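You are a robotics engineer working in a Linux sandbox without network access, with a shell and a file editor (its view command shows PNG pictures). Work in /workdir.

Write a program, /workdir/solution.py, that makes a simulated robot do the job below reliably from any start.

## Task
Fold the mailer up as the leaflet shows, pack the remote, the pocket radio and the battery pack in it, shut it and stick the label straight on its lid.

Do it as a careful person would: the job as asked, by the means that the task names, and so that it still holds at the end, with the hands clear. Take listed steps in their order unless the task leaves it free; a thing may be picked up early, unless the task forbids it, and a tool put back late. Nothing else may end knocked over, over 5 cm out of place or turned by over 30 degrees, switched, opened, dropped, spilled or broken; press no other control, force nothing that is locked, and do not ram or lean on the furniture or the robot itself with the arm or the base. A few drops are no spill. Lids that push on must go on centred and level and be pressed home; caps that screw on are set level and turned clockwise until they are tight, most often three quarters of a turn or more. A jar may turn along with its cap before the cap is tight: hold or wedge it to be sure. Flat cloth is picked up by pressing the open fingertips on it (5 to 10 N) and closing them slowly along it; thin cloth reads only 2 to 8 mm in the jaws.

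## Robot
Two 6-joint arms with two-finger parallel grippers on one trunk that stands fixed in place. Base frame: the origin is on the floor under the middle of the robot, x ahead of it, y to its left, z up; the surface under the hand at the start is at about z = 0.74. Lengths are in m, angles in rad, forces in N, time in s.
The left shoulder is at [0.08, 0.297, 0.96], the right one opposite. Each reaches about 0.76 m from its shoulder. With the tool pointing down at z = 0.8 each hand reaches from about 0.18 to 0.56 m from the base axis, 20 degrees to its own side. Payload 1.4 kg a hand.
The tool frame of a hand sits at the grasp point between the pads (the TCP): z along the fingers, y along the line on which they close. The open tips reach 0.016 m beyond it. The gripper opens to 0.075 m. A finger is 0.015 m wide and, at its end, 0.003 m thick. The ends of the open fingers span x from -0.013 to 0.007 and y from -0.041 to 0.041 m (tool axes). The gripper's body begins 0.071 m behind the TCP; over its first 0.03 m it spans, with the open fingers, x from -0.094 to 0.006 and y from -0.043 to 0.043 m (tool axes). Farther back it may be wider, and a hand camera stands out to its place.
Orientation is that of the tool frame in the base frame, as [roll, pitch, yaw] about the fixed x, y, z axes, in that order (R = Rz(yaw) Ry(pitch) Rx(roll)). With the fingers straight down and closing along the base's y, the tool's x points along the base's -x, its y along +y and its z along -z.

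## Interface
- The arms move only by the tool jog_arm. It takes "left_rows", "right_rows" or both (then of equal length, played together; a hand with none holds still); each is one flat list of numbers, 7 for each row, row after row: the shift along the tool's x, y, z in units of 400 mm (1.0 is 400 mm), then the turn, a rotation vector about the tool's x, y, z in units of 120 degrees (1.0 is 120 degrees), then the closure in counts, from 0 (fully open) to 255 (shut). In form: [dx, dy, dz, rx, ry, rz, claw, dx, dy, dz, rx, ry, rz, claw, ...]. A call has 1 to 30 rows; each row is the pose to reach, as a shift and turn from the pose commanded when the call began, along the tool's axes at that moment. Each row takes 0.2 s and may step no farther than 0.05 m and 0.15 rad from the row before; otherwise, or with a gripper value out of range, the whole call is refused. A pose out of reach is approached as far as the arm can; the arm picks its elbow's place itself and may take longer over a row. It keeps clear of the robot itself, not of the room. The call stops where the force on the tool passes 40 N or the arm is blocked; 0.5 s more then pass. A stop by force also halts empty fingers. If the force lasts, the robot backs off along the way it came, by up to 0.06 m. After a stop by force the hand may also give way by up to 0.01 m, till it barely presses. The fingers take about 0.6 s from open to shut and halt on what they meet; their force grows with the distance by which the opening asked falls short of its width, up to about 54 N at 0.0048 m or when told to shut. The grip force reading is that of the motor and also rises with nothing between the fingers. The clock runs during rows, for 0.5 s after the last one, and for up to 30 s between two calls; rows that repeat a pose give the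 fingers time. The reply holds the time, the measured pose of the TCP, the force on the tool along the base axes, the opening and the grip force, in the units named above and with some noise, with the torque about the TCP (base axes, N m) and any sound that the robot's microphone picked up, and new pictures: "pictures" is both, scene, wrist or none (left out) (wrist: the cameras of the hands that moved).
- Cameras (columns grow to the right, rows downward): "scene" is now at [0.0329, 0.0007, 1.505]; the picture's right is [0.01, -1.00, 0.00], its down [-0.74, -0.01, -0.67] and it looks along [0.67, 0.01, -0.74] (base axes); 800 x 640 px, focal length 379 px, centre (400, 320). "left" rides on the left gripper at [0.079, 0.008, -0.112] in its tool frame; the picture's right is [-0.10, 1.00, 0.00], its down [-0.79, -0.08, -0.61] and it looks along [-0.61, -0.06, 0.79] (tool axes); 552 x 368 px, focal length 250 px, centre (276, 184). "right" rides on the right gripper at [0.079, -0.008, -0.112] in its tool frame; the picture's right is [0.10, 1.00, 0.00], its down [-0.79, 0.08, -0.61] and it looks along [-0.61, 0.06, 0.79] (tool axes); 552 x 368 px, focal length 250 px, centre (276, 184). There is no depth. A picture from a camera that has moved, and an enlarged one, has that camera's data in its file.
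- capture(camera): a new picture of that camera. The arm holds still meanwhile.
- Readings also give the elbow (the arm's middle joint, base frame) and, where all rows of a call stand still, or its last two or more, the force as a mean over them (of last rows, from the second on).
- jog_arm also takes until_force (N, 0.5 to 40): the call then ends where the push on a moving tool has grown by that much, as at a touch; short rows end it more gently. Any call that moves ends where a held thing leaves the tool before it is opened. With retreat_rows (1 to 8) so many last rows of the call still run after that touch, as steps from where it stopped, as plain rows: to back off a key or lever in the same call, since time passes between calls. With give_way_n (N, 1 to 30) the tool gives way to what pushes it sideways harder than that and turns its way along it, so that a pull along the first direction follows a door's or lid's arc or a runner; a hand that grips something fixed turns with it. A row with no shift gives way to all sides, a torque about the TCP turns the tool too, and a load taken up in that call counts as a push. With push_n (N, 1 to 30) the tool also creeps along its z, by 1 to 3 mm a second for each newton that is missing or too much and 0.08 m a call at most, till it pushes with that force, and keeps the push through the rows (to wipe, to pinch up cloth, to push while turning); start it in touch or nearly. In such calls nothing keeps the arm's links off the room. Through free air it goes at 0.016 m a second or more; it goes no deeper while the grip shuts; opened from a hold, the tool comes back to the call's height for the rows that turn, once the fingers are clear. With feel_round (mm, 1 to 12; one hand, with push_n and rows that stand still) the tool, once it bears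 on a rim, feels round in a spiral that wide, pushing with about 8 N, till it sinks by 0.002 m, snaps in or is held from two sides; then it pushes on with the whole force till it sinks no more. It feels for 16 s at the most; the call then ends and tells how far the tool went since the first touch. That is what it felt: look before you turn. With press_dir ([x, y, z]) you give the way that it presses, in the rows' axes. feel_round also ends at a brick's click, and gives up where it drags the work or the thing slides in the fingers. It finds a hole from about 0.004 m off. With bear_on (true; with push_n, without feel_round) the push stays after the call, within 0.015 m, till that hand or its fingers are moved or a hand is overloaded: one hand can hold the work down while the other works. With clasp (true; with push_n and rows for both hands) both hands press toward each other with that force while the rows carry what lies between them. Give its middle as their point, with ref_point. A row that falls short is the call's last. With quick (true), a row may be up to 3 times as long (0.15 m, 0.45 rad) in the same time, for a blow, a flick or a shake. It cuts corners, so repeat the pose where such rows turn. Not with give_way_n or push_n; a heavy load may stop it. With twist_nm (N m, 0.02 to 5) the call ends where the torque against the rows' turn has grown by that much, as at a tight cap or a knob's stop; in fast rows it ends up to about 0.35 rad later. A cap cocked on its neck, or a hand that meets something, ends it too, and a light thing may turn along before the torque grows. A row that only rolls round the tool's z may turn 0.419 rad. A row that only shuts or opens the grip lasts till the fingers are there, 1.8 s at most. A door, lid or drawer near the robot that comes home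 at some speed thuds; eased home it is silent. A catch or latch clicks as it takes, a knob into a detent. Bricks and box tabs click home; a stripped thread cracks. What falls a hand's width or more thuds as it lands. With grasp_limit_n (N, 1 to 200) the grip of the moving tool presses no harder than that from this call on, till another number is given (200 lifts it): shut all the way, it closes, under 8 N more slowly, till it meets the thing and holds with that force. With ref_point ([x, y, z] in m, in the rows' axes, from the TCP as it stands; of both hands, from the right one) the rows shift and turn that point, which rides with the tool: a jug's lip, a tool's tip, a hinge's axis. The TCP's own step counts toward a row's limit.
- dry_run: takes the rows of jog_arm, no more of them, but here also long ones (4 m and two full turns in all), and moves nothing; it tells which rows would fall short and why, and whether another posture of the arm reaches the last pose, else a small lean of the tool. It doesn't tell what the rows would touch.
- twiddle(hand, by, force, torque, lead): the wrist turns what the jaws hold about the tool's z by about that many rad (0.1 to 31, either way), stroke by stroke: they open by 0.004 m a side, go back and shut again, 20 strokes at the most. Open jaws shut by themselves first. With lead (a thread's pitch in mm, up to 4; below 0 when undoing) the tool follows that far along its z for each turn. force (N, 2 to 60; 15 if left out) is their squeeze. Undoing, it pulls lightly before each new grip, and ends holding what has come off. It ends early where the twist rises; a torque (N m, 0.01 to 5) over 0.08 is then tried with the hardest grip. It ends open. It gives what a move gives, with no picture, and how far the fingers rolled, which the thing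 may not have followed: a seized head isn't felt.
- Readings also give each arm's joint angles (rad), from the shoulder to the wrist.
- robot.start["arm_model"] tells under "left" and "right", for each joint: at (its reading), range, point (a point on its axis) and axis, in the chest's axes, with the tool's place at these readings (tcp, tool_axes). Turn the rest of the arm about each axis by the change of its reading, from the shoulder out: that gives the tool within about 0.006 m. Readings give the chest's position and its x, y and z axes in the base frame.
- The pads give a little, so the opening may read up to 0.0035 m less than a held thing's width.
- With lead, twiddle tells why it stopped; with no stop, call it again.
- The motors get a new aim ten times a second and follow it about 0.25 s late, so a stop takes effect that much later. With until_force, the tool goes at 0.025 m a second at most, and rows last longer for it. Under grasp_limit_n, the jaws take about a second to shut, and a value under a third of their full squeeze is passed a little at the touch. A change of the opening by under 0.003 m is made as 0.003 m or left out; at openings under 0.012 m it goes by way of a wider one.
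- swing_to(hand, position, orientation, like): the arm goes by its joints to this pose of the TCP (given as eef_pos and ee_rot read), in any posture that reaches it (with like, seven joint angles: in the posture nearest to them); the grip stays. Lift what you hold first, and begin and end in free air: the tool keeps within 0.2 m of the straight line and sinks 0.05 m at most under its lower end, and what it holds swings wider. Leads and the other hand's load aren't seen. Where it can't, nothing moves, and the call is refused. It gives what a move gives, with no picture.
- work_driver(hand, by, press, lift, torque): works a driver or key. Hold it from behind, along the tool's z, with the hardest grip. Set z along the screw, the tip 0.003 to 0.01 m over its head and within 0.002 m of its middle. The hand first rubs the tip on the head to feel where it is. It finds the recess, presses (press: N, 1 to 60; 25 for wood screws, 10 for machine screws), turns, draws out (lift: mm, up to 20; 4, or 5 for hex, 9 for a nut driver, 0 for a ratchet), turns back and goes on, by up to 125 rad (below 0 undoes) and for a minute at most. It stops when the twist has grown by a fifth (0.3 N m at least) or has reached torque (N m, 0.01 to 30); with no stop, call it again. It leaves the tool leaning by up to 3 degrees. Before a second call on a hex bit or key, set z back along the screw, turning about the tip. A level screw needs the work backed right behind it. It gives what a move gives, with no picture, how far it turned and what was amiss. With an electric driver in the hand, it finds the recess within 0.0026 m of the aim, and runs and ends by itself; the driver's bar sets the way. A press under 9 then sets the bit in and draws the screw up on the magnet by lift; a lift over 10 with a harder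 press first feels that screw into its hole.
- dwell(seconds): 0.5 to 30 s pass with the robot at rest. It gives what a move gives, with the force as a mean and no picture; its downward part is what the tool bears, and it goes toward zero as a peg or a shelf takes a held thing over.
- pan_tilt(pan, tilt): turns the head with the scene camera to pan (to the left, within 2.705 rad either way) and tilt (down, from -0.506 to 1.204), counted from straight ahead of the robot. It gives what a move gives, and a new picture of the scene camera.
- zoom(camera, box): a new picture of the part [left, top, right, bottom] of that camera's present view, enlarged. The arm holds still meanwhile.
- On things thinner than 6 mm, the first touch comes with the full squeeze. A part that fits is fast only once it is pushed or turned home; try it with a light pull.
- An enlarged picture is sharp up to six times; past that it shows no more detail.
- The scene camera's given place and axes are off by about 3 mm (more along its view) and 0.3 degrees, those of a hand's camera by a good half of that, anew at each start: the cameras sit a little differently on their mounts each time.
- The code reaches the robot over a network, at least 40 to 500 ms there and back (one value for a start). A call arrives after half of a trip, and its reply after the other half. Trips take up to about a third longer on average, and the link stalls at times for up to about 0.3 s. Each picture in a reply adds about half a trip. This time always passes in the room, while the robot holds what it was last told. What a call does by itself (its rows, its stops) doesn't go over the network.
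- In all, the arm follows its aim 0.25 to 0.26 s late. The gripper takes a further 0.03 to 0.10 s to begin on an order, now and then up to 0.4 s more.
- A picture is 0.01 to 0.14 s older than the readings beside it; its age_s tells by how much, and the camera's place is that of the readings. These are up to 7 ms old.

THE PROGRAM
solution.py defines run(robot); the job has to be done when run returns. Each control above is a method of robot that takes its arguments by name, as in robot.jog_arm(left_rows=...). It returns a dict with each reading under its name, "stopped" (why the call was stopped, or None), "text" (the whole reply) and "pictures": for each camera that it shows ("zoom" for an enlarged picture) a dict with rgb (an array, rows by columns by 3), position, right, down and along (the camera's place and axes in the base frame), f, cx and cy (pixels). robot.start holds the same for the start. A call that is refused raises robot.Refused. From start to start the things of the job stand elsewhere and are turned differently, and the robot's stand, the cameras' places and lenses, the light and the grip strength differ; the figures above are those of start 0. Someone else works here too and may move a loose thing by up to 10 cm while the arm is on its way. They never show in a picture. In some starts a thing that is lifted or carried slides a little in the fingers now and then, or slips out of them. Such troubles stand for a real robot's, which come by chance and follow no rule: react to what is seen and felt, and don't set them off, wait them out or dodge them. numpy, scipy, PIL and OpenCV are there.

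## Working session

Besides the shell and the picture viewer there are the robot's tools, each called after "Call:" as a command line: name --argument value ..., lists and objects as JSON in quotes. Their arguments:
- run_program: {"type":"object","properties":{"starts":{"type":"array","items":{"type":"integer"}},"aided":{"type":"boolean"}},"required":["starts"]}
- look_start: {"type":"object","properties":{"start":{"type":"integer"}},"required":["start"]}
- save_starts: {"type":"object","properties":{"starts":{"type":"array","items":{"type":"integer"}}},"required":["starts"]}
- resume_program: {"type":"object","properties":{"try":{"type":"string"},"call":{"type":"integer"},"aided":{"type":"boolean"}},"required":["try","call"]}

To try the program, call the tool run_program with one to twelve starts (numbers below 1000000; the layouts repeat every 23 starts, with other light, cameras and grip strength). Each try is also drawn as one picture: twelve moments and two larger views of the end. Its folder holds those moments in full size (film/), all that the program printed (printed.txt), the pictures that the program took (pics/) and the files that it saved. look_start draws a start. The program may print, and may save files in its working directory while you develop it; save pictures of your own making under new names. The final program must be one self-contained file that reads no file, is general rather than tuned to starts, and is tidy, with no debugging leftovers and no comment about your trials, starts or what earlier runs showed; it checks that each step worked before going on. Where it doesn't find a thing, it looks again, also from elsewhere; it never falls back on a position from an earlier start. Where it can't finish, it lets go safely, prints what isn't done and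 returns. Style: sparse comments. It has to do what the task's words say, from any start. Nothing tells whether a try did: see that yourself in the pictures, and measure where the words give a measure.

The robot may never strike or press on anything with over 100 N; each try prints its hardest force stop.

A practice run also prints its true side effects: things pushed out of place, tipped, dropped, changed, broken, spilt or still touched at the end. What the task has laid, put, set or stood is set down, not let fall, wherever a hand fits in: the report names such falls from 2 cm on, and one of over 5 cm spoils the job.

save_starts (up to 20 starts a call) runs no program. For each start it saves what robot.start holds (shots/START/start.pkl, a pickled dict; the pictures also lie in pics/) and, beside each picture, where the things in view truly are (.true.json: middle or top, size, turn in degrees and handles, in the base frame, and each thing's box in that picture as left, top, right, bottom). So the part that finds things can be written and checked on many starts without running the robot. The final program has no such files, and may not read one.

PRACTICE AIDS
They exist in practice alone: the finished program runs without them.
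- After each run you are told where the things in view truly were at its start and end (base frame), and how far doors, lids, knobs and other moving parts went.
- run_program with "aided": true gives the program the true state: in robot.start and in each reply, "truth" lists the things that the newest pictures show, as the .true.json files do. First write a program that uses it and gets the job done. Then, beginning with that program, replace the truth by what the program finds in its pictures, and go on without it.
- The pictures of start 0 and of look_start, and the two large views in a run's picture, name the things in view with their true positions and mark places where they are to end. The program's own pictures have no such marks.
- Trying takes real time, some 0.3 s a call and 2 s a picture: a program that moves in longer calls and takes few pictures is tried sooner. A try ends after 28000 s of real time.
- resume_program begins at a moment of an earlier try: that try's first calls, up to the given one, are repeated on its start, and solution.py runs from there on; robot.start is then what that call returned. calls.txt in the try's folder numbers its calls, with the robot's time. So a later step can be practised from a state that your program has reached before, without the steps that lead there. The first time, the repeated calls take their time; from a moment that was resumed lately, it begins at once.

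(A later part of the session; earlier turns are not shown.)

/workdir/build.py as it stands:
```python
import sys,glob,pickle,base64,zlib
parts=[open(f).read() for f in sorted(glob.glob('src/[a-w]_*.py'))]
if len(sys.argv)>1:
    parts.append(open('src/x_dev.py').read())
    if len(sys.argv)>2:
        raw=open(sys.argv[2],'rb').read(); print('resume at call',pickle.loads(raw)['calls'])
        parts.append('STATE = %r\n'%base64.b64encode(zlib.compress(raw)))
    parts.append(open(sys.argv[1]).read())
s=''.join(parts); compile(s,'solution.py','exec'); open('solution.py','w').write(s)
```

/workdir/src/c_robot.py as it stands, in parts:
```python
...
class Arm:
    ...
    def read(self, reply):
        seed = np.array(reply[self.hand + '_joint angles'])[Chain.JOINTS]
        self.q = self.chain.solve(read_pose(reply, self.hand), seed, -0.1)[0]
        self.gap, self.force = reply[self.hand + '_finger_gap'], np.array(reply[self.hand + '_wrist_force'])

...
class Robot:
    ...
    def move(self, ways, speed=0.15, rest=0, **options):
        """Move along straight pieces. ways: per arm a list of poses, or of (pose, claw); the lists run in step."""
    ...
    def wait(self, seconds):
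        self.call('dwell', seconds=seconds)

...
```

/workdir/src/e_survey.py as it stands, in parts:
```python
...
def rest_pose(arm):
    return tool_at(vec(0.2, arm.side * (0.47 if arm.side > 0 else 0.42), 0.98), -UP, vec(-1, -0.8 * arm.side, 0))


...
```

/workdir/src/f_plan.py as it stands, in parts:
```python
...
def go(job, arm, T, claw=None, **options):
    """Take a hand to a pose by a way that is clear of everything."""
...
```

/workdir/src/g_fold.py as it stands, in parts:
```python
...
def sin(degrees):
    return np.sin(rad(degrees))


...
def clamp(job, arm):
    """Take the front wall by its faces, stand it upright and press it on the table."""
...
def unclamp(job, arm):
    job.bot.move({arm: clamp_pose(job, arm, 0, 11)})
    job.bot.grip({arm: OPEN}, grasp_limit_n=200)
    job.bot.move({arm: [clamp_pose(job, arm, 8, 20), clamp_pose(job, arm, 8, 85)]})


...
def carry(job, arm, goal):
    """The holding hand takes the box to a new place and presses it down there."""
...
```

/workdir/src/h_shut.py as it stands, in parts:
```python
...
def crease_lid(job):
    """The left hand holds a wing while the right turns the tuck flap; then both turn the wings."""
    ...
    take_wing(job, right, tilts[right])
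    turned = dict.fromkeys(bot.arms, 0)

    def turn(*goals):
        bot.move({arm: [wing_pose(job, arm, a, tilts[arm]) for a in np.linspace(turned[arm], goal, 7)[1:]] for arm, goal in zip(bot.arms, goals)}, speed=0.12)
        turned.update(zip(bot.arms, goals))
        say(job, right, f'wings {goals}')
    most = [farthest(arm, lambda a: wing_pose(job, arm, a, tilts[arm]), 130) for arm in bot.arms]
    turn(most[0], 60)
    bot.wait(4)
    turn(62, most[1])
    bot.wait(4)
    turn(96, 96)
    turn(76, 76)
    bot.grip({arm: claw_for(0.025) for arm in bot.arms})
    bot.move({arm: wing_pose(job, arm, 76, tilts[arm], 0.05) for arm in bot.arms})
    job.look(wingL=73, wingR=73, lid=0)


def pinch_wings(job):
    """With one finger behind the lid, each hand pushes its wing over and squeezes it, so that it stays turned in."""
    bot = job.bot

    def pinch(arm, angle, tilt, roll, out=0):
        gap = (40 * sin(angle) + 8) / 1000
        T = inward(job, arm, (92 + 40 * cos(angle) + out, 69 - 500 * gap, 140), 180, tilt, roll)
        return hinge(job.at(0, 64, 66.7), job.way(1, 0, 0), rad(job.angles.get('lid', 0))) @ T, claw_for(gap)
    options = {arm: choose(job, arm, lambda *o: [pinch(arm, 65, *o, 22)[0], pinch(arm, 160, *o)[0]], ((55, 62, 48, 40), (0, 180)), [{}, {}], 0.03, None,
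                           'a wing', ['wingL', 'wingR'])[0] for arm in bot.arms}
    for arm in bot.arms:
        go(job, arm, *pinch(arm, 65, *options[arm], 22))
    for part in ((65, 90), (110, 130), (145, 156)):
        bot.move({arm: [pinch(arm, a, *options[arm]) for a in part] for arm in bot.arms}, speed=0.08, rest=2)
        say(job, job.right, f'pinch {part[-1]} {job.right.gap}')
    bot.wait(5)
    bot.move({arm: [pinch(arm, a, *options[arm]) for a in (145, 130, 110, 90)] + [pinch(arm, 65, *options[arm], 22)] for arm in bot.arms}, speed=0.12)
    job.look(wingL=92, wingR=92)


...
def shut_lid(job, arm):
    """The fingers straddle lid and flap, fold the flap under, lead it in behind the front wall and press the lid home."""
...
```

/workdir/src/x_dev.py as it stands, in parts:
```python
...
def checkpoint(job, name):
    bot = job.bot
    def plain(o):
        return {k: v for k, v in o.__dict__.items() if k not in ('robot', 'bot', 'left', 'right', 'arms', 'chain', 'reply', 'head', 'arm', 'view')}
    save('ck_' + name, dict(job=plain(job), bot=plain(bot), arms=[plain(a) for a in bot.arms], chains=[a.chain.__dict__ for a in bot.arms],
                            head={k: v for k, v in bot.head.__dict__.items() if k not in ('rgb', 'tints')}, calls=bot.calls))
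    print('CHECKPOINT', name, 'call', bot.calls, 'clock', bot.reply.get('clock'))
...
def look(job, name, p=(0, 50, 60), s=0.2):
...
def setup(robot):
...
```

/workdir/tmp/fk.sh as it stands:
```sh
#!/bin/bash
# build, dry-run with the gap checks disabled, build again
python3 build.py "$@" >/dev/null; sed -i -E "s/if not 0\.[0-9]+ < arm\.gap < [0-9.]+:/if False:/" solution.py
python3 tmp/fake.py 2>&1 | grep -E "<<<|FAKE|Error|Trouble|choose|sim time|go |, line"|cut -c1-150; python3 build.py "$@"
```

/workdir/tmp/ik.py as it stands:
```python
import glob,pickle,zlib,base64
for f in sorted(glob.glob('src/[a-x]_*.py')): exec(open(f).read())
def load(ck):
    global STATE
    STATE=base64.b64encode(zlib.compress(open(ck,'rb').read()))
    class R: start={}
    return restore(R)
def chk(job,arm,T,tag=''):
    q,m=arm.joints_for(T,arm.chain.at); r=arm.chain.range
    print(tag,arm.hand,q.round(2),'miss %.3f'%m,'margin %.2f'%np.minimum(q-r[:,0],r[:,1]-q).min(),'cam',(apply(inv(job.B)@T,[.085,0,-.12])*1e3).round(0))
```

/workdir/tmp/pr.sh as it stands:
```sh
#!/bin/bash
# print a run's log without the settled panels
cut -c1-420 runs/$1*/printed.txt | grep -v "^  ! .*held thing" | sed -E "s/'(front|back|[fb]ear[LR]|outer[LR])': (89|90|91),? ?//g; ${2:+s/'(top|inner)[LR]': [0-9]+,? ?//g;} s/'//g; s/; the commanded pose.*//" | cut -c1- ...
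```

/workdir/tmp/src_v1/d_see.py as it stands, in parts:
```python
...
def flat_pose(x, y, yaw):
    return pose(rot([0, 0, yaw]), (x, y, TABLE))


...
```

```bash
cd /workdir && cat src/d_see.py src/f_slide.py; nproc; free -g
```

```text
# ---------------------------------------------------------------- seeing
def tints(view):
    """Brownness, log brightness, and a brownness that blurs evenly across edges."""
    if not hasattr(view, 'tints'):
        im = cv2.GaussianBlur(view.rgb.astype(np.float32), (0, 0), 0.8)
        total = im.sum(2) + 20
        warm = im[..., 0] - im[..., 2]
        view.tints = warm / total, np.log(total), warm / np.percentile(total[::4, ::4], 85)
    return view.tints


def robot_mask(view, arms, grow=5):
    """Where the arms and hands lie in a picture."""
    mask = np.zeros((view.h, view.w), np.uint8)
    ball = np.array([unit(p) for p in np.array(np.meshgrid(*[[-1, 0, 1]] * 3)).reshape(3, -1).T if p.any()])
    for arm in arms:
        T = arm.now
        joints = apply(arm.stand(arm.error), arm.chain.frames(arm.q + arm.error[6:])[1])
        hulls = [apply(T, h) for h in hand_hulls(arm.gap)]
        if np.linalg.norm(view.T[:3, 3] - apply(T, arm.camera[:3, 3])) < 0.03:
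            hulls = hulls[:5]
        else:
            hulls += [np.vstack([joints[i] + r * ball, joints[j] + r * ball])
                      for i, j, r in ((1, 2, 0.055), (2, 3, 0.06), (3, 4, 0.055), (4, 5, 0.055))]
        for hull in hulls:
            hull = hull[apply(inv(view.T), hull)[:, 2] > 0.015]
            if len(hull) > 2:
                cv2.fillConvexPoly(mask, cv2.convexHull(np.clip(view.project(hull), -9000, 9000).astype(np.int32)), 1)
    return cv2.dilate(mask, np.ones((2 * grow + 1,) * 2, np.uint8)).astype(np.float32)


def flat_outline():
    P, N = (np.vstack([r[i][r[2]] for r in RIMS.values()]) for i in (0, 1))
    keep = ~np.any([inside(p[3], (P + 0.006 * N)[:, :2]) for p in PANELS.values()], 0) & (abs(P[:, 0]) < 0.238)
    P, N = list(P[keep]), list(N[keep])
    for sx in (-1, 1):
        for y in (-0.053, -0.010, 0.0, 0.010, 0.053):
            P, N = P + [vec(sx * 0.2386, y, 0)], N + [vec(sx, 0, 0)]
    return np.array(P), np.array(N)


FLAT = flat_outline()


def edge_search(view, image, uv, n, reach, mask):
    """Strongest fall of `image` along each normal: its offset and its strength."""
    s = np.arange(-reach, reach + 0.1, 0.5)
    U = uv[:, None] + n[:, None] * s[:, None]
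    g = view.sample(image, U - n[:, None]) - view.sample(image, U + n[:, None])
    g *= (view.sample(mask, U) < 0.01) & (U > 3).all(-1) & (U < [view.w - 4, view.h - 4]).all(-1)
    g *= (view.sample(mask, uv[:, None]) < 0.01) & (uv > 3).all(1)[:, None] & (uv < [view.w - 4, view.h - 4]).all(1)[:, None]
    best = g.max(1)
    w = np.maximum(g - 0.5 * best[:, None], 0) * (abs(s - s[g.argmax(1)][:, None]) < 2.1) + 1e-9
    return (w * s).sum(1) / w.sum(1), best


def image_normals(view, P, along, out, T=None):
    uv = view.project(P, T)
    t = view.project(P + 0.001 * along, T) - uv
    n = np.c_[t[:, 1], -t[:, 0]] / (np.linalg.norm(t, axis=1)[:, None] + 1e-9)
    return uv, n * np.where(((view.project(P + 0.001 * out, T) - uv) * n).sum(1) < 0, -1, 1)[:, None]


def camera_from_blank(view, B, mask, reaches, doubt):
    """The camera's pose that fits the flat blank's outline; also its covariance and the share that fits."""
    P, N = apply(B, FLAT[0] + [0, 0, CARD]), FLAT[1] @ B[:3, :3].T
    T = view.T
    for reach in reaches:
        E = P - np.outer(((T[:3, 3] - P) * N).sum(1) > 0, UP * CARD / 4)
        uv, n = image_normals(view, E, np.cross(UP, N), N, T)
        offset, strength = edge_search(view, tints(view)[2], uv, n, reach, mask)
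        ok = (strength > 0.03) & (apply(inv(T), E)[:, 2] > 0.03)
        if ok.sum() < 30:
            return T, np.eye(6), 0.0
        E, goal, n = E[ok], (uv + n * offset[:, None])[ok], n[ok]

        def misfit(x):
            moved = T @ pose(rot(x[:3]), x[3:6])
            D = inv(view.T) @ moved
            return np.r_[((view.project(E, moved) - goal) * n).sum(1) + x[6],
                         rotvec(D[:3, :3]) / doubt[0], D[:3, 3] / doubt[1], x[6] / 0.15]
        fit = least_squares(misfit, np.zeros(7), loss='cauchy', f_scale=max(0.7, reach / 6), max_nfev=15)
        T = T @ pose(rot(fit.x[:3]), fit.x[3:6])
    return T, np.linalg.inv(fit.jac.T @ fit.jac)[:6, :6], np.mean(abs(fit.fun[:-7]) < 1.2)


def top_view(view, image, z, step):
    """Resample a picture on a level plane; rows run along the base's x, columns along its y."""
    x, y = np.meshgrid(np.arange(0.0, 0.95, step), np.arange(-0.75, 0.85, step), indexing='ij')
    uv = view.project(np.stack([x, y, np.full_like(x, z)], -1)).astype(np.float32)
    return cv2.remap(image, uv[..., 0], uv[..., 1], cv2.INTER_LINEAR), lambda r, c: vec(r * step, c * step - 0.75)


def flat_pose(x, y, yaw):
    return pose(rot([0, 0, yaw]), (x, y, TABLE))


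def yaw_of(T):
    return np.arctan2(T[1, 0], T[0, 0])


def find_blank(view, mask):
    """Rough pose of the flat blank, by matching its shape with the brown in the picture."""
    step, half = 0.004, 90
    brown = tints(view)[0]
    score, place = top_view(view, (np.clip((brown - 0.10) / 0.04, -1, 1) * (1 - mask)).astype(np.float32), TABLE, step)
    score = cv2.copyMakeBorder(score, half, half, half, half, cv2.BORDER_CONSTANT, value=0)
    best = (-1, None)
    for yaw in rad(np.arange(0, 360, 3)):
        shape = np.zeros((2 * half + 1,) * 2, np.uint8)
        for panel in PANELS.values():
            cv2.fillPoly(shape, [np.round((panel[3] @ rot([0, 0, yaw])[:2, :2].T)[:, ::-1] / step + half).astype(np.int32)], 1)
        template = 2.0 * shape - cv2.dilate(shape, np.ones((9, 9), np.uint8))
        _, value, _, (c, r) = cv2.minMaxLoc(cv2.matchTemplate(score, template.astype(np.float32), cv2.TM_CCORR))
        best = max(best, (value / abs(template).sum(), flat_pose(*place(r, c), yaw)), key=lambda b: b[0])
    return best[1] if best[0] > 0.4 else None


def find_fingertips(arm, views):
    """Where the open fingertips show in a hand camera, from pictures with different backgrounds."""
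    bright = np.percentile([v.rgb.astype(np.float32).sum(2) for v in views], 75, axis=0).astype(np.float32)
    found = []
    for s in (-1, 1):
        point = vec(0.006, s * (arm.gap / 2 + 0.001), 0.0145)
        grid = np.stack(np.meshgrid(np.arange(-12, 12, 0.2), np.arange(-9, 12, 0.2)), -1) + views[0].project(point, arm.mount)
        patch = views[0].sample(bright, grid)
        dark = patch < (np.percentile(patch[-15:], 10) + np.median(patch[:10])) / 2
        _, labels = cv2.connectedComponents(dark.astype(np.uint8))
        finger = labels == np.bincount(labels[-1][dark[-1]], minlength=1).argmax()
        top = np.argmax(finger.sum(1) >= 8)
        if 0 < top < 90:
            found.append((point, vec(grid[top:top + 5][finger[top:top + 5], 0].mean(), grid[top, 0, 1])))
    return [(point, (uv - views[0].c) / views[0].f) for point, uv in found]


# ---------------------------------------------------------------- laying the blank straight
WORK_X, WORK_YAW = 0.39, -np.pi / 2


def outline_gap(B, obstacles, points=FLAT[0][::4]):
    """For points on the blank's outline, the gap to the nearest obstacle."""
    P = apply(B, points) + 0.004 * UP
    return gap_to_blocks(np.c_[P, np.zeros(len(P))], obstacles)


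def work_place(job):
    """Where the blank is folded: square before the robot, as far left as the feeder asks."""
    for y in np.arange(0.0, 0.2, 0.01):
        B = flat_pose(WORK_X, y, WORK_YAW)
        if outline_gap(B, [job.things['feeder']]).min() > 0.045:
            break
    return B


def slide_route(job, goal):
    """Poses of the blank from here to the goal that keep clear of what must stay in place."""
    obstacles = FIXED[1:] + [job.things[n] for n in ('feeder', 'leaflet') if n in job.things]
    turn = wrap(yaw_of(goal) - yaw_of(job.B))
    n = int(max(abs(turn) / rad(8), apart(job.B, goal)[0] / 0.03)) + 2
    straight, yaws = np.linspace(job.B[:2, 3], goal[:2, 3], n + 1), yaw_of(job.B) + np.linspace(0, turn, n + 1)

    def poses(x):
        return [flat_pose(*p, yaw) for p, yaw in zip(straight + np.pad(x.reshape(-1, 2), ((1, 1), (0, 0))), yaws)]

    def misfit(x):
        lack = [np.linalg.norm(np.maximum(0.025 - outline_gap(B, obstacles), 0)) for B in poses(x)[1:-1]]
        return np.r_[lack, 0.5 * np.diff(np.pad(x.reshape(-1, 2), ((1, 1), (0, 0))), axis=0).ravel()]
    return poses(least_squares(misfit, np.zeros(2 * n - 2), max_nfev=15).x)


def pointing(arm, tip):
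    """A pose that points down at the tip, leaning as the arm's reach asks."""
    azimuth, reach = azimuth_from(arm, tip), np.linalg.norm((tip - arm.chain.point[0])[:2])
    tilt = max(0.0, 250 * (reach - 0.43))
    return tool_at(tip, heading(azimuth, tilt), heading(azimuth, tilt - 90))


def slide_grips(job, route):
    """Two points of the blank by which the hands can take it farthest along the route, and how far."""
    grid = np.stack(np.meshgrid(np.arange(-0.22, 0.23, 0.02), np.arange(-0.1, 0.3, 0.02)), -1).reshape(-1, 2)
    grid = grid[np.any([inside(p[3], grid) for p in PANELS.values()], 0)]
    grid = np.c_[grid, np.zeros(len(grid))]
    grid = grid[np.linalg.norm(grid[:, None] - FLAT[0], axis=2).min(1) > 0.024]
    P = np.array([apply(B, grid) for B in route])
    free = gap_to_blocks(np.concatenate([P + 0.07 * UP, np.full(P.shape[:2] + (1,), 0.075)], 2), [job.things['feeder']]) > 0
    reach = [np.linalg.norm((P - a.chain.point[0])[..., :2], axis=2) for a in job.bot.arms]
    good = [free & (r < 0.52) & (P[..., 0] > 0.3) & (a.side * P[..., 1] > -0.06) for a, r in zip(job.bot.arms, reach)]
    steps = np.cumprod(good[0][:, :, None] & good[1][:, None] & (P[:, :, None, 1] - P[:, None, :, 1] > 0.17), 0).sum(0)
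    span = np.minimum(np.linalg.norm(grid[:, None] - grid, axis=2), 0.34)
    i, j = np.unravel_index(np.argmax(steps + 10 * span - 10 * (reach[0].max(0)[:, None] + reach[1].max(0)).clip(0.86)), steps.shape)
    if steps[i, j] < 2:
        raise Trouble('the hands cannot slide the mailer')
    return dict(zip(job.bot.arms, grid[[i, j]] + CARD * UP)), route[:steps[i, j]]


def slide_blank(job, goal):
    """Both hands press lightly on the blank and take it to the goal, stroke by stroke."""
    bot = job.bot
    for _ in range(9):
        distance, turn = apart(job.B, goal)
        if distance < 0.01 and turn < rad(3):
            return
        grips, route = slide_grips(job, slide_route(job, goal))
        print('slide', {a.hand: g for a, g in grips.items()}, len(route), route[-1][:2, 3], np.degrees(yaw_of(route[-1])))
        ways = {a: np.array([apply(B, g) for B in route]) for a, g in grips.items()}

        def press(arm, tip, force, along=vec(0, 0, 0)):
            return arm.pressing(pointing(arm, tip), force * (0.5 * along - UP))
        go_both(job, {a: (pointing(a, P[0] + 0.025 * UP), SHUT) for a, P in ways.items()})
        bot.move({a: [press(a, P[0] + 0.005 * UP, 0), press(a, P[0], 6)] for a, P in ways.items()}, speed=0.08)
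        for a in ways: say(job, a, 'down')
        bot.move({a: [press(a, p, 6, d / (np.linalg.norm(d) + 0.001)) for p, d in zip(P, np.diff(P, axis=0, prepend=[2 * P[0] - P[1]]))]
                  for a, P in ways.items()}, speed=0.08)
        for a in ways: say(job, a, 'slid'); print('   lag', (ways[a][-1] - a.tip) * 1e3)
        bot.move({a: [press(a, a.tip, 1), pointing(a, a.tip + 0.03 * UP)] for a in ways})
        job.B = route[-1]
        job.look()
    raise Trouble('the mailer could not be laid straight')
2
               total        used        free      shared  buff/cache   available
Mem:               3           0           3           0           0           3
Swap:              0           0           0
```

```bash
cd /workdir && python3 - <<'E'
s=open('src/h_shut.py').read()
s=s.replace("""    turn(most[0], 60)
    bot.wait(4)
    turn(62, most[1])""","""    turn(most[0], 30)
    bot.wait(4)
    turn(62, 62)
    turn(56, most[1])""")
open('src/h_shut.py','w').write(s)
E
cat > tmp/e34.py <<'E'
def run(robot):
    setup(robot)
    clamp(job,R); carry(job,R,flat_pose(0.395,0,-np.pi/2)); unclamp(job,R); go(job,R,rest_pose(R)); job.look(); checkpoint(job,'mid')
    crease_lid(job); checkpoint(job,'creased')
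    pinch_wings(job); checkpoint(job,'wings')
    if min(job.angles['wingL'],job.angles['wingR'])<80: return
    go(job,L,rest_pose(L))
    shut_lid(job,R); bot.wait(10); job.look(); checkpoint(job,'shut')
E
tmp/fk.sh tmp/e34.py runs/041_start5/ck_free.pkl
```

```text
  choose a wing left [70] room 11 slack 0.32
  choose a wing right [70] room 11 slack 0.34
  choose the tuck flap right [-135, 1] room 44 slack 0.42
   call 268 rows 12 zbody L 86 R 84  jmargin L 0.44 R 0.27 clear [-10.  76.] <<<<<<
   call 270 rows 12 zbody L 84 R 86  jmargin L 0.44 R 0.27 clear [-10.  76.] <<<<<<
  choose a wing left [55, 180] room 9 slack 0.22
  choose a wing right [55, 180] room 9 slack 0.19
  choose the lid right [30, 0] room 15 slack 0.31
sim time 168.79999999999995
resume at call 236
```

Call:
resume_program --try "041_start5" --call 236 --aided true

```text
start 5: the program ran to its end; ended at 708 s after 71 calls; force stops 0; side effects: parcel flap is still touched; picture: runs/044_start5/film.png
truly, at the start (base frame, m): mailer middle [0.365, -0.052, 0.741], turned -82.0 degrees; remote middle [0.586, 0.256, 0.748], turned 99.0 degrees; mailer inside top [0.369, -0.051, 0.743], turned -82.0 degrees; pocket radio middle [0.322, 0.414, 0.749], turned 83.0 degrees; battery pack middle [0.488, 0.218, 0.748], turned -44.0 degrees; label middle [0.594, -0.294, 0.815], turned -107.0 degrees; mailer front wall middle [0.27, -0.065, 0.741], turned to 0.0 degrees (shut 90.0, open 0.0); mailer right front ear middle [0.289, -0.192, 0.741], turned to -0.0 degrees (shut 90.0, open 0.0); mailer right outer wall middle [0.384, -0.186, 0.741], turned to 0.0 degrees (shut 90.0, open 0.0); mailer back wall middle [0.461, -0.038, 0.741], turned to -0.0 degrees (shut 90.0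, open 0.0); mailer right wall top middle [0.389, -0.222, 0.741], turned to 0.0 degrees (shut 90.0, open 0.0); mailer left front ear middle [0.253, 0.062, 0.741], turned to -0.0 degrees (shut 90.0, open 0.0); mailer left outer wall middle [0.346, 0.083, 0.741], turned to 0.0 degrees (shut 90.0, open 0.0); mailer right back ear middle [0.477, -0.166, 0.741], turned to 0.0 degrees (shut 90.0, open 0.0); mailer right inner wall middle [0.394, -0.257, 0.741], turned to 0.0 degrees (shut 90.0, open 0.0); mailer left wall top middle [0.341, 0.119, 0.741], turned to 0.0 degrees (shut 90.0, open 0.0)
truly, at the end (base frame, m): mailer middle [0.428, 0.131, 0.741], turned -84.0 degrees; remote middle [0.586, 0.256, 0.748], turned 99.0 degrees; mailer inside top [0.432, 0.132, 0.743], turned -84.0 degrees; pocket radio middle [0.322, 0.414, 0.749], turned 83.0 degrees; battery pack middle [0.508, 0.237, 0.748], turned -74.0 degrees; label middle [0.594, -0.294, 0.815], turned -107.0 degrees; mailer tuck flap middle [0.356, 0.123, 0.863], turned to 44.5 degrees (shut 90.0, open 0.0); mailer front wall middle [0.365, 0.124, 0.774], turned to 90.7 degrees (shut 90.0, open 0.0); mailer right lid wing middle [0.434, 0.039, 0.818], turned to 88.4 degrees (shut 90.0, open 0.0); mailer lid middle [0.437, 0.132, 0.838], turned to 58.3 degrees (shut 90.0, open 0.0); mailer left lid wing middle [0.414, 0.223, 0.818], turned to 89.2 degrees (shut 90.0, open 0.0); mailer left wall top middle [0.418, 0.231, 0.807], turned to 86.4 degrees (shut 90.0, open 0.0); mailer left inner wall middle [0.418, 0.227, 0.775], turned to 93.0 degrees (shut 90.0, open 0.0); mailer back wall middle [0.492, 0.138, 0.774], turned to 91.1 degrees (shut 90.0, open 0.0); mailer left outer wall middle [0.417, 0.234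, 0.774], turned to 89.6 degrees (shut 90.0, open 0.0)
truly, parts that move: mailer front wall turns from 90 (shut) to 0 (open) degrees: 0 at the start, 0 to 91.2 on the way, 90.7 at the end; mailer right front ear turns from 90 (shut) to 0 (open) degrees: -0 at the start, -0 to 89.6 on the way, 89.6 at the end; mailer right outer wall turns from 90 (shut) to 0 (open) degrees: 0 at the start, 0 to 89.6 on the way, 89.6 at the end; mailer back wall turns from 90 (shut) to 0 (open) degrees: -0 at the start, -0 to 91.2 on the way, 91.1 at the end; mailer right wall top turns from 90 (shut) to 0 (open) degrees: 0 at the start, 0 to 81.8 on the way, 81.8 at the end; mailer left front ear turns from 90 (shut) to 0 (open) degrees: -0 at the start, -0 to -0 on the way, -0 at the end; mailer left outer wall turns from 90 (shut) to 0 (open) degrees: 0 at the start, 0 to 89.6 on the way, 89.6 at the end; mailer right back ear turns from 90 (shut) to 0 (open) degrees: 0 at the start, 0 to 0 on the way, 0 at the end
 'fearR': 90, 'lid': 73, 'front': 90, 'innerR': 98, 'outerR': 90, 'back': 91, 'wingL': 89} 
295 tuck 50 116 0.0456 r [ 29.8 -36.6  75.5] aim [ 36.  -42.6  65.4] F [-1.9  2.   2.5] (0.415, 0.117, -83.0, 7) {'flap': 44, 'fearR': 90, 'topR': 82, 'wingR': 89, 'front': 90, 'innerR': 98, 'lid': 83, 'outerR': 90, 'back': 91, 'wingL': 89} 
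296 tuck 62 116 0.0486 r [ 30.  -37.7  63. ] aim [ 37.9 -43.7  46.6] F [ 0.5 -0.7  5.9] (0.41, 0.114, -86.0, 0) {'fearR': 90, 'flap': 48, 'front': 91, 'topR': 82, 'wingR': 89, 'innerR': 98, 'outerR': 90, 'lid': 87, 'back': 91, 'wingL': 89} 
297 tuck 70 114 0.0527 r [ 24.1 -33.9  60.3] aim [ 38.8 -42.8  34.1] F [ 0.3 -0.4  8.1] (0.417, 0.119, -86.0, 2) {'fearR': 90, 'flap': 52, 'front': 91, 'wingR': 89, 'topR': 82, 'innerR': 98, 'outerR': 90, 'lid': 87, 'back': 91, 'wingL': 89} 
298 LOOK 4 in {'flap': 52, 'front': 91, 'wingR': 89, 'topR': 82, 'innerR': 98, 'outerR': 90, 'lid': 87, 'back': 91, 'wingL': 89, 'topL': 86}
CHECKPOINT in call 298 clock None
299 shut 72 0.061 r [ 14.1 -61.4  64.3] aim [ 15.7 -61.   58.8] F [ 3.4 -0.1  1.4] (0.417, 0.12, -86.0, 0) {'flap': 43, 'front': 91, 'wingR': 89, 'topR': 82, 'lid': 84, 'innerR': 98, 'outerR': 90, 'back': 91, 'wingL': 89, 'topL': 86} 
300 shut 80 0.0721 r [ 16.8 -73.5  49.4] aim [ 20.4 -73.6  42.3] F [ 1.  -0.9  2.8] (0.42, 0.121, -85.0, 0) {'flap': 43, 'front': 91, 'wingR': 89, 'topR': 82, 'innerR': 98, 'lid': 87, 'outerR': 90, 'wingL': 89, 'back': 91, 'innerL': 93} 
301 shut 88 0.0721 r [ 13.  -70.4  49.2] aim [ 24.8 -79.1  28.8] F [ 3.2 -2.7  7.2] (0.423, 0.124, -85.0, 0) {'flap': 49, 'front': 91, 'wingR': 89, 'topR': 82, 'lid': 87, 'innerR': 98, 'outerR': 90, 'wingL': 89, 'innerL': 93, 'back': 91} 
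302 shut 91 0.0721 r [ 13.  -71.1  47.2] aim [ 42.8 -90.8   5.8] F [ 4.5 -5.  12.9] (0.423, 0.124, -85.0, 0) {'flap': 51, 'front': 91, 'wingR': 89, 'lid': 87, 'topR': 82, 'innerR': 98, 'outerR': 90, 'wingL': 89, 'back': 91, 'innerL': 93} 
303 waited r [ 12.8 -70.9  47.2] aim [ 42.8 -90.8   5.8] F [ 4.  -3.5 11.7] (0.423, 0.124, -84.0, 0) {'flap': 52, 'front': 91, 'wingR': 89, 'lid': 87, 'topR': 82, 'innerR': 98, 'outerR': 90, 'wingL': 89, 'back': 91, 'innerL': 93} 
305 LOOK 5 lid flap {'flap': 44, 'front': 91, 'wingR': 88, 'lid': 58, 'topR': 82, 'innerR': 98, 'outerR': 90, 'wingL': 89, 'topL': 86, 'innerL': 93}
307 LOOK 6  {'flap': 44, 'front': 91, 'wingR': 88, 'lid': 58, 'topR': 82, 'innerR': 98, 'outerR': 90, 'wingL': 89, 'topL': 86, 'innerL': 93}
CHECKPOINT shut call 307 clock None
```

```bash
cd /workdir && tmp/pr.sh 044 1 | sed -E "s/fearR: [0-9]+,? ?//"
```

```text
239 clamped 0.0022 r [ 22.  -65.7   8.3] aim [ 20. -64.  10.] F [-3.6  1.9  0.4] (0.354, -0.004, -91.0, 0) {lid: 2} 
242 carried r [ 22.1 -67.9   6. ] aim [ 57.  -95.7 -27.7] F [ 1.3 -3.4 17.5] (0.391, 0.0, -90.0, 0) {lid: 2} 
247 LOOK 0  {}
CHECKPOINT mid call 247 clock None
  choose a wing left [70] room 11 slack 0.31
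  choose a wing right [70] room 11 slack 0.34
250 wing held 0.0019 l [-119.1   57.2  140. ] aim [-120.    60.6  140.5] F [-0.6  2.5 -0.5] (0.388, 0.0, -89.0, 0) {wingL: -2, lid: 2, } 
  choose the tuck flap right [-135, 1] room 44 slack 0.39
253 flap held 0.0022 r [ 29.4  54.8 212.8] aim [ 30.   56.3 219.3] F [ 1.1 -0.5 -0.9] (0.388, 0.0, -89.0, 0) {wingL: -2, lid: 2, } 
254 flap 26.666666666666668 0.0019 r [ 31.2  42.3 210.9] aim [ 30.   43.5 215.7] F [-2.9  4.2  1.3] (0.386, -0.001, -90.0, 0) {wingL: -2, flap: 24, lid: 2, } 
255 flap 53.333333333333336 0.0019 r [ 32.1  34.3 203.7] aim [ 30.   33.8 206.7] F [-2.6  4.4  2.1] (0.387, -0.002, -90.0, 0) {wingL: -2, flap: 52, lid: 3, } 
256 flap 80.0 0.0019 r [ 32.5  30.5 194.9] aim [ 30.   29.1 194.4] F [1.7 0.7 3.5] (0.389, -0.001, -90.0, 0) {wingL: -2, flap: 78, lid: 3, } 
257 waited r [ 32.4  30.3 194.7] aim [ 30.   29.1 194.4] F [0.6 0.7 3.1] (0.389, -0.001, -90.0, 0) {wingL: -2, flap: 78, lid: 3, } 
261 LOOK 1 flap {wingL: -2, flap: 44, lid: 3, }
CHECKPOINT flap call 261 clock None
264 wing held 0.0019 r [120.2  57.  138.4] aim [120.   58.2 140.3] F [0.2 1.2 1.3] (0.388, -0.002, -90.0, 0) {wingL: -2, lid: 2, flap: 44} 
265 wings (np.int64(130), 30) r [116.5  44.8 137.8] aim [116.3  47.1 140. ] F [1.7 1.9 0.6] (0.387, 0.0, -91.0, 0) {wingR: 29, wingL: 130, flap: 30, } 
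267 wings (62, 62) r [103.3  34.2 138.1] aim [105.3  37.8 140.2] F [1.3 0.2 1.7] (0.386, 0.003, -91.0, 0) {wingR: 59, wingL: 64, flap: 34} 
268 wings (56, np.int64(130)) r [ 74.2  39.4 138.6] aim [ 74.5  41.1 140.2] F [ 9.4 -1.2  1.1] (0.388, 0.003, -91.0, 0) {wingR: 127, wingL: 58, flap: 33, } 
270 wings (96, 96) r [ 92.2  33.9 139.4] aim [ 89.4  34.8 140.2] F [-1.9  1.3  0.4] (0.388, 0.0, -91.0, 0) {wingR: 94, wingL: 96, flap: 34, } 
271 wings (76, 76) r [100.7  34.3 139.2] aim [ 99.   35.4 140.2] F [-3.7  1.7  0.2] (0.386, 0.0, -90.0, 0) {wingR: 74, wingL: 76, flap: 34} 
274 LOOK 2 wingL wingR lid {wingR: 73, wingL: 75, flap: 34}
CHECKPOINT creased call 274 clock None
  choose a wing left [55, 180] room 9 slack 0.21
  choose a wing right [55, 180] room 9 slack 0.18
279 pinch 90 0.0491 r [ 94.   44.4 137.8] aim [ 92.  45. 140.] F [ 1.9  2.2 -0.5] (0.386, 0.0, -90.0, 0) {wingR: 94, wingL: 94, flap: 34} 
280 pinch 130 0.0392 r [ 69.8  50.2 139. ] aim [ 66.3  49.7 140. ] F [ 1.2 -2.6  0.5] (0.392, 0.002, -90.0, 0) {wingL: 128, wingR: 124, flap: 35, } 
281 pinch 156 0.0243 r [ 61.3  58.7 139.1] aim [ 55.5  56.9 140. ] F [ 2.4 -2.3  0.4] (0.393, 0.004, -90.0, 0) {wingL: 152, wingR: 145, flap: 35, } 
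284 LOOK 3 wingL wingR {wingL: 134, flap: 35, wingR: 85, }
CHECKPOINT wings call 284 clock None
  choose the lid right [40, 0] room 13 slack 0.49
288 tuck 0 60 0.0394 r [  7.   40.  201.9] aim [  9.1  41.5 192.5] F [-7.5  7.5  4.8] (0.401, 0.122, -88.0, 0) {flap: 54, wingR: 85, lid: 16, wingL: 89, } 
289 tuck 0 75 0.0424 r [  9.4  30.5 184.8] aim [ 16.9  34.2 166.7] F [ 5.6 -7.5  2.5] (0.4, 0.122, -88.0, 0) {flap: 71, wingR: 85, lid: 20, wingL: 89, } 
290 tuck 0 90 0.0456 r [ 14.2  19.1 160.2] aim [ 22.9  29.1 145.6] F [ 6.1 -7.7  2.9] (0.413, 0.121, -84.0, 0) {flap: 67, wingR: 87, lid: 37, wingL: 89, } 
291 tuck 0 105 0.0456 r [ 17.8  17.7 142.4] aim [ 23.6  28.7 134.5] F [-0.1 -0.7  3.8] (0.423, 0.123, -79.0, 0) {flap: 63, wingR: 88, lid: 47, wingL: 89} 
292 tuck 5 116 0.0427 r [ 19.6   8.9 130.9] aim [ 24.6  14.4 122.7] F [-0.8  1.4  2.2] (0.424, 0.123, -79.0, 0) {flap: 55, wingR: 88, lid: 55, wingL: 89} 
293 tuck 20 116 0.0427 r [ 24.1 -15.3 114.9] aim [ 28.4 -20.9 106.4] F [-2.6  3.   2.1] (0.423, 0.123, -79.0, 6) {flap: 44, wingR: 88, lid: 65, wingL: 89} 
294 tuck 35 116 0.0456 r [ 27.9 -28.6  96. ] aim [ 32.8 -34.9  87.6] F [-6.2  4.7  0.2] (0.415, 0.117, -83.0, 3) {flap: 44, wingR: 89, lid: 73, wingL: 89} 
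295 tuck 50 116 0.0456 r [ 29.8 -36.6  75.5] aim [ 36.  -42.6  65.4] F [-1.9  2.   2.5] (0.415, 0.117, -83.0, 7) {flap: 44, wingR: 89, lid: 83, wingL: 89} 
296 tuck 62 116 0.0486 r [ 30.  -37.7  63. ] aim [ 37.9 -43.7  46.6] F [ 0.5 -0.7  5.9] (0.41, 0.114, -86.0, 0) {flap: 48, wingR: 89, lid: 87, wingL: 89} 
297 tuck 70 114 0.0527 r [ 24.1 -33.9  60.3] aim [ 38.8 -42.8  34.1] F [ 0.3 -0.4  8.1] (0.417, 0.119, -86.0, 2) {flap: 52, wingR: 89, lid: 87, wingL: 89} 
298 LOOK 4 in {flap: 52, wingR: 89, lid: 87, wingL: 89, }
CHECKPOINT in call 298 clock None
299 shut 72 0.061 r [ 14.1 -61.4  64.3] aim [ 15.7 -61.   58.8] F [ 3.4 -0.1  1.4] (0.417, 0.12, -86.0, 0) {flap: 43, wingR: 89, lid: 84, wingL: 89, } 
300 shut 80 0.0721 r [ 16.8 -73.5  49.4] aim [ 20.4 -73.6  42.3] F [ 1.  -0.9  2.8] (0.42, 0.121, -85.0, 0) {flap: 43, wingR: 89, lid: 87, wingL: 89, } 
301 shut 88 0.0721 r [ 13.  -70.4  49.2] aim [ 24.8 -79.1  28.8] F [ 3.2 -2.7  7.2] (0.423, 0.124, -85.0, 0) {flap: 49, wingR: 89, lid: 87, wingL: 89, } 
302 shut 91 0.0721 r [ 13.  -71.1  47.2] aim [ 42.8 -90.8   5.8] F [ 4.5 -5.  12.9] (0.423, 0.124, -85.0, 0) {flap: 51, wingR: 89, lid: 87, wingL: 89, } 
303 waited r [ 12.8 -70.9  47.2] aim [ 42.8 -90.8   5.8] F [ 4.  -3.5 11.7] (0.423, 0.124, -84.0, 0) {flap: 52, wingR: 89, lid: 87, wingL: 89, } 
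305 LOOK 5 lid flap {flap: 44, wingR: 88, lid: 58, wingL: 89, }
307 LOOK 6  {flap: 44, wingR: 88, lid: 58, wingL: 89, }
CHECKPOINT shut call 307 clock None
```

View /workdir/runs/044_start5/sheet.png

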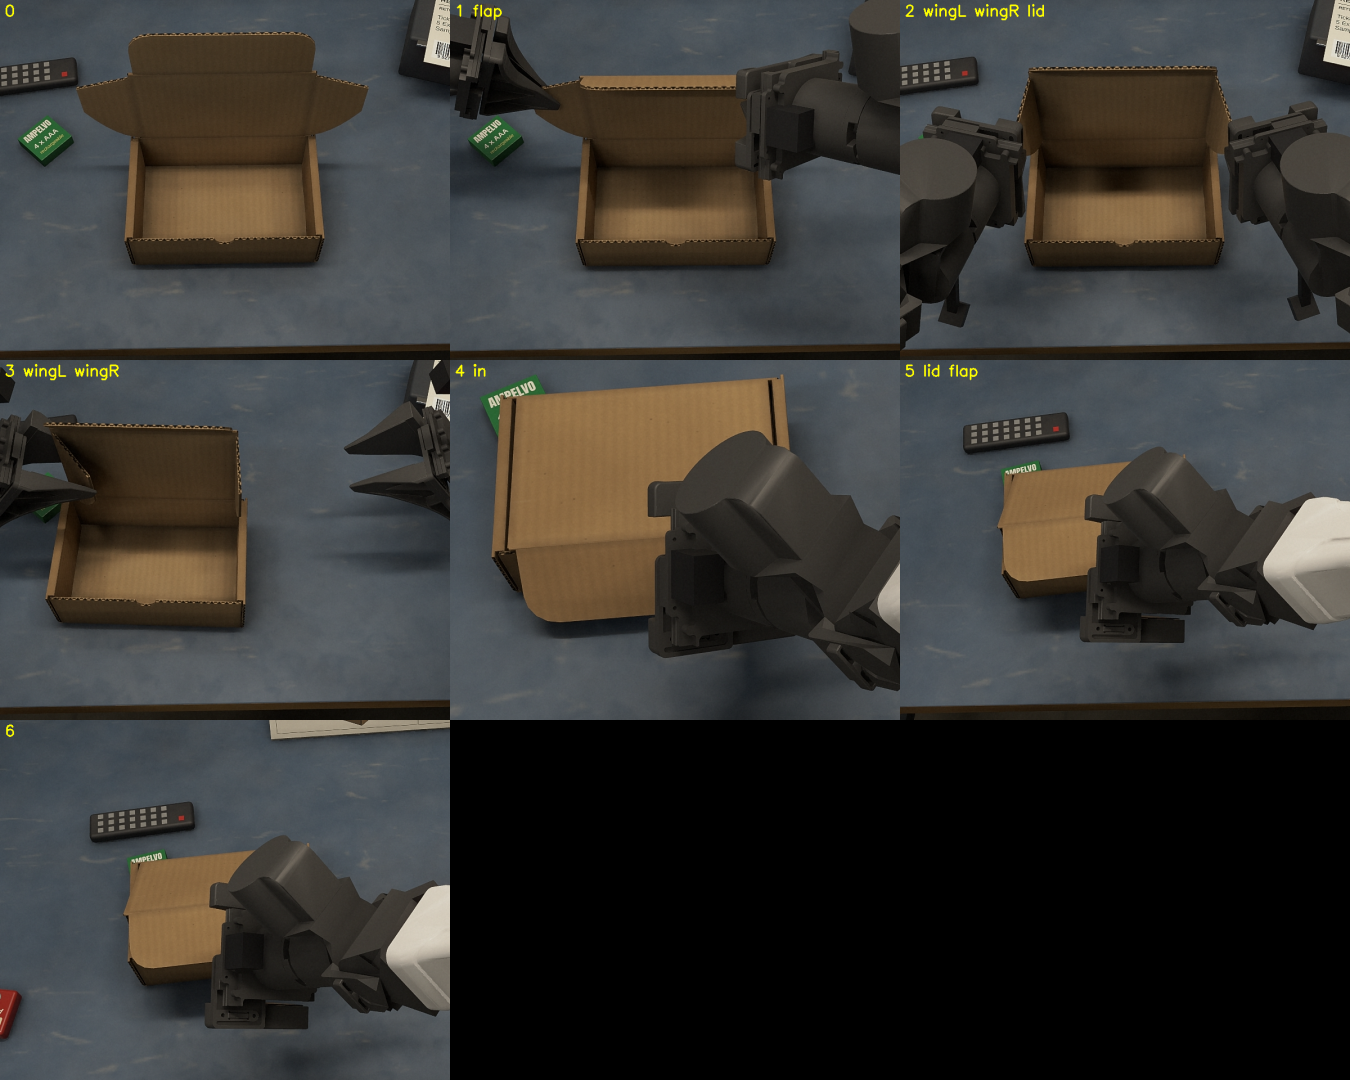

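```bash
cd /workdir && grep -n "!" runs/044_start5/printed.txt | cut -c1-300; cat tmp/lg3.py; python3 tmp/lg3.py runs/044_start5 runs/044_start5/ck_creased.pkl 278 288
```

```text
import sys,pickle
exec(open('tmp/ik.py').read())
run=sys.argv[1]; log=pickle.load(open(run+'/log.pkl','rb')); job=load(sys.argv[2])
for e in log:
    if len(sys.argv)>3 and not int(sys.argv[3])<=e['n']<=int(sys.argv[4]): continue
    T={t['name'].replace('mailer ',''):t for t in e['truth'] or []}; m=T.get('mailer')
    tips=[(apply(inv(job.B)@a.true(e[a.hand]['q']),[0,0,TIP])*1e3).round(0) for a in job.bot.arms]
    print(e['n'],e['name'][:4],'%.0f'%e['clock'],*tips,m and (m['centre'][:2],m['yaw'],m['tilt']),{n[:14]:t['now'] for n,t in T.items() if abs(t.get('now',0))>2},e['stopped'] or '')
278 jog_ 642 [-130.   49.  141.] [133.  48. 137.] ([0.386, 0.0], -90.0, 0) {'right lid wing': 73.2, 'left lid wing': 75.1, 'right wall top': 81.7, 'left wall top': 86.4, 'right outer wa': 89.6, 'right inner wa': 97.6, 'left outer wal': 89.6, 'left inner wal': 93.0, 'tuck flap': 34.5} 
279 jog_ 645 [-94.  44. 138.] [ 94.  44. 138.] ([0.386, 0.0], -90.0, 0) {'right lid wing': 93.7, 'left lid wing': 93.9, 'left wall top': 86.4, 'right wall top': 81.7, 'right inner wa': 97.6, 'left inner wal': 93.0, 'left outer wal': 89.6, 'right outer wa': 89.6, 'tuck flap': 34.5} 
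280 jog_ 646 [-69.  50. 138.] [ 70.  50. 139.] ([0.392, 0.002], -90.0, 0) {'left lid wing': 127.6, 'right lid wing': 124.0, 'right wall top': 81.7, 'left wall top': 86.4, 'tuck flap': 34.8, 'right inner wa': 97.6, 'left inner wal': 93.0, 'right outer wa': 89.6, 'left outer wal': 89.6} 
281 jog_ 648 [-60.  59. 137.] [ 61.  59. 139.] ([0.393, 0.004], -90.0, 0) {'left lid wing': 151.7, 'right lid wing': 144.6, 'tuck flap': 34.9, 'right wall top': 81.7, 'left wall top': 86.4, 'right inner wa': 97.6, 'left inner wal': 93.0, 'right outer wa': 89.6, 'left outer wal': 89.6} 
282 dwel 653 [-59.  59. 137.] [ 61.  59. 139.] ([0.393, 0.004], -90.0, 0) {'left lid wing': 151.9, 'right lid wing': 144.7, 'tuck flap': 35.0, 'right wall top': 81.7, 'left wall top': 86.4, 'right inner wa': 97.6, 'left inner wal': 93.0, 'right outer wa': 89.6, 'left outer wal': 89.6} 
283 jog_ 656 [-132.   47.  137.] [132.  47. 140.] ([0.386, 0.081], -93.0, 0) {'left lid wing': 134.0, 'tuck flap': 35.0, 'left wall top': 86.4, 'left inner wal': 93.0, 'left outer wal': 89.6, 'right lid wing': 85.2, 'back wall': 90.3, 'right wall top': 81.7, 'front wall': 90.1} 
285 jog_ 662 [-470. -188.  242.] [132.  47. 140.] ([0.403, 0.122], -87.0, 0) {'right lid wing': 85.0, 'right wall top': 81.7, 'right outer wa': 89.6, 'right inner wa': 97.6, 'right front ea': 89.6, 'lid': 2.8, 'tuck flap': 35.0, 'back wall': 90.4, 'front wall': 90.1} 
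286 jog_ 666 [-470. -188.  242.] [  8.  73. 269.] ([0.403, 0.122], -87.0, 0) {'right lid wing': 85.0, 'tuck flap': 35.0, 'lid': 2.8, 'right wall top': 81.7, 'right outer wa': 89.6, 'right inner wa': 97.6, 'right front ea': 89.6, 'left lid wing': 89.5, 'back wall': 90.4, 'front wall': 90.1} 
287 jog_ 670 [-469. -188.  242.] [-79.  52. 231.] ([0.403, 0.122], -87.0, 0) {'tuck flap': 41.7, 'right lid wing': 84.9, 'lid': 3.4, 'right wall top': 81.7, 'left lid wing': 89.4, 'right inner wa': 97.6, 'right outer wa': 89.6, 'back wall': 90.4, 'right front ea': 89.6, 'front wall': 90.1} 
288 jog_ 672 [-469. -188.  242.] [-72.  40. 202.] ([0.401, 0.122], -88.0, 0) {'tuck flap': 53.9, 'right lid wing': 84.9, 'lid': 15.6, 'right wall top': 81.7, 'left lid wing': 89.4, 'right inner wa': 97.6, 'right outer wa': 89.6, 'right front ea': 89.6, 'back wall': 91.2, 'front wall': 90.1} 
```

```bash
cd /workdir && python3 - <<'E'
s=open('src/h_shut.py').read()
s=s.replace("""    def pinch(arm, angle, tilt, roll, out=0):
        gap = (40 * sin(angle) + 8) / 1000
""","""    def pinch(arm, angle, tilt, roll, out=0, gap=None):
        gap = gap or (40 * sin(angle) + 8) / 1000
""")
s=s.replace("""    bot.move({arm: [pinch(arm, a, *options[arm]) for a in (145, 130, 110, 90)] + [pinch(arm, 65, *options[arm], 22)] for arm in bot.arms}, speed=0.12)
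""","""    bot.move({arm: [pinch(arm, 145, *options[arm], 0, 0.04), pinch(arm, 125, *options[arm], 0, 0.075)] for arm in bot.arms}, speed=0.05, rest=2)
    bot.move({arm: pinch(arm, 65, *options[arm], 22, 0.075) for arm in bot.arms}, speed=0.12)
""")
open('src/h_shut.py','w').write(s)
E
cat > tmp/e34.py <<'E'
def run(robot):
    setup(robot)
    pinch_wings(job); checkpoint(job,'wings')
    if min(job.angles['wingL'],job.angles['wingR'])<80: return
    go(job,L,rest_pose(L)); job.look()
    shut_lid(job,R); bot.wait(10); job.look(); checkpoint(job,'shut')
E
tmp/fk.sh tmp/e34.py runs/044_start5/ck_creased.pkl
```

```text
  choose a wing left [55, 180] room 9 slack 0.21
  choose a wing right [55, 180] room 9 slack 0.18
  choose the lid right [30, 0] room 15 slack 0.29
sim time 81.70000000000002
resume at call 274
```

Call:
resume_program --try "044_start5" --call 274 --aided true

```text
start 5: the program ran to its end; ended at 656 s after 11 calls; force stops 0; side effects: none; picture: runs/045_start5/film.png
truly, at the start (base frame, m): mailer middle [0.365, -0.052, 0.741], turned -82.0 degrees; remote middle [0.586, 0.256, 0.748], turned 99.0 degrees; mailer inside top [0.369, -0.051, 0.743], turned -82.0 degrees; pocket radio middle [0.322, 0.414, 0.749], turned 83.0 degrees; battery pack middle [0.488, 0.218, 0.748], turned -44.0 degrees; label middle [0.594, -0.294, 0.815], turned -107.0 degrees; mailer front wall middle [0.27, -0.065, 0.741], turned to 0.0 degrees (shut 90.0, open 0.0); mailer right front ear middle [0.289, -0.192, 0.741], turned to -0.0 degrees (shut 90.0, open 0.0); mailer right outer wall middle [0.384, -0.186, 0.741], turned to 0.0 degrees (shut 90.0, open 0.0); mailer back wall middle [0.461, -0.038, 0.741], turned to -0.0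 degrees (shut 90.0, open 0.0); mailer right wall top middle [0.389, -0.222, 0.741], turned to 0.0 degrees (shut 90.0, open 0.0); mailer left front ear middle [0.253, 0.062, 0.741], turned to -0.0 degrees (shut 90.0, open 0.0); mailer left outer wall middle [0.346, 0.083, 0.741], turned to 0.0 degrees (shut 90.0, open 0.0); mailer right back ear middle [0.477, -0.166, 0.741], turned to 0.0 degrees (shut 90.0, open 0.0); mailer right inner wall middle [0.394, -0.257, 0.741], turned to 0.0 degrees (shut 90.0, open 0.0); mailer left wall top middle [0.341, 0.119, 0.741], turned to 0.0 degrees (shut 90.0, open 0.0)
truly, at the end (base frame, m): mailer middle [0.39, 0.035, 0.741], turned -88.0 degrees; remote middle [0.586, 0.256, 0.748], turned 99.0 degrees; mailer inside top [0.394, 0.035, 0.743], turned -88.0 degrees; pocket radio middle [0.322, 0.414, 0.749], turned 83.0 degrees; battery pack middle [0.489, 0.219, 0.748], turned -43.0 degrees; label middle [0.594, -0.294, 0.815], turned -107.0 degrees; mailer left lid wing middle [0.426, 0.126, 0.869], turned to 94.1 degrees (shut 90.0, open 0.0); mailer right lid wing middle [0.432, -0.063, 0.87], turned to 73.1 degrees (shut 90.0, open 0.0); mailer left wall top middle [0.388, 0.135, 0.807], turned to 86.4 degrees (shut 90.0, open 0.0); mailer lid middle [0.453, 0.037, 0.869], turned to 0.8 degrees (shut 90.0, open 0.0); mailer right wall top middle [0.393, -0.065, 0.807], turned to 81.7 degrees (shut 90.0, open 0.0); mailer left back ear middle [0.423, 0.136, 0.773], turned to 89.6 degrees (shut 90.0, open 0.0); mailer left inner wall middle [0.388, 0.131, 0.775], turned to 93.0 degrees (shut 90.0, open 0.0); mailer left outer wall middle [0.387, 0.139, 0.774], turned to 89.6 degrees (shut 90.0, open 0.0); mailer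 tuck flap middle [0.434, 0.036, 0.955], turned to 35.1 degrees (shut 90.0, open 0.0); mailer left front ear middle [0.352, 0.134, 0.773], turned to 89.6 degrees (shut 90.0, open 0.0)
truly, parts that move: mailer front wall turns from 90 (shut) to 0 (open) degrees: 0 at the start, 0 to 90.2 on the way, 90.2 at the end; mailer right front ear turns from 90 (shut) to 0 (open) degrees: -0 at the start, -0 to -0 on the way, -0 at the end; mailer right outer wall turns from 90 (shut) to 0 (open) degrees: 0 at the start, 0 to 89.6 on the way, 89.6 at the end; mailer back wall turns from 90 (shut) to 0 (open) degrees: -0 at the start, -0 to 90.8 on the way, 90.4 at the end; mailer right wall top turns from 90 (shut) to 0 (open) degrees: 0 at the start, 0 to 81.7 on the way, 81.7 at the end; mailer left front ear turns from 90 (shut) to 0 (open) degrees: -0 at the start, -0 to 89.6 on the way, 89.6 at the end; mailer left outer wall turns from 90 (shut) to 0 (open) degrees: 0 at the start, 0 to 89.6 on the way, 89.6 at the end; mailer right back ear turns from 90 (shut) to 0 (open) degrees: 0 at the start, 0 to 0 on the way, 0 at the end
  choose a wing left [55, 180] room 9 slack 0.21
  choose a wing right [55, 180] room 9 slack 0.18
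279 pinch 90 0.0491 r [ 94.5  44.3 137.7] aim [ 92.  45. 140.] F [ 1.   2.2 -0.3] (0.386, 0.0, -90.0, 0) {'wingR': 93, 'wingL': 95, 'topR': 82, 'topL': 86, 'innerR': 98, 'outerR': 90, 'innerL': 93, 'outerL': 90, 'flap': 34} 
280 pinch 130 0.0381 r [ 69.1  50.4 138.4] aim [ 66.3  49.7 140. ] F [ 1.3 -2.3  1. ] (0.391, 0.019, -90.0, 0) {'wingL': 138, 'wingR': 103, 'flap': 35, 'topR': 82, 'topL': 86, 'innerR': 98, 'outerR': 90, 'innerL': 93, 'outerL': 90} 
281 pinch 156 0.0243 r [ 59.7  57.2 138.5] aim [ 55.5  56.9 140. ] F [ 2.1 -1.3  0.4] (0.392, 0.028, -90.0, 0) {'wingR': 111, 'wingL': 159, 'flap': 35, 'topR': 82, 'topL': 86, 'back': 90, 'innerR': 98, 'outerR': 90, 'innerL': 93} 
285 LOOK 0 wingL wingR {'wingL': 94, 'wingR': 73, 'topL': 86, 'topR': 82, 'innerL': 93, 'outerL': 90, 'flap': 35, 'outerR': 90, 'innerR': 98}
CHECKPOINT wings call 285 clock None
```

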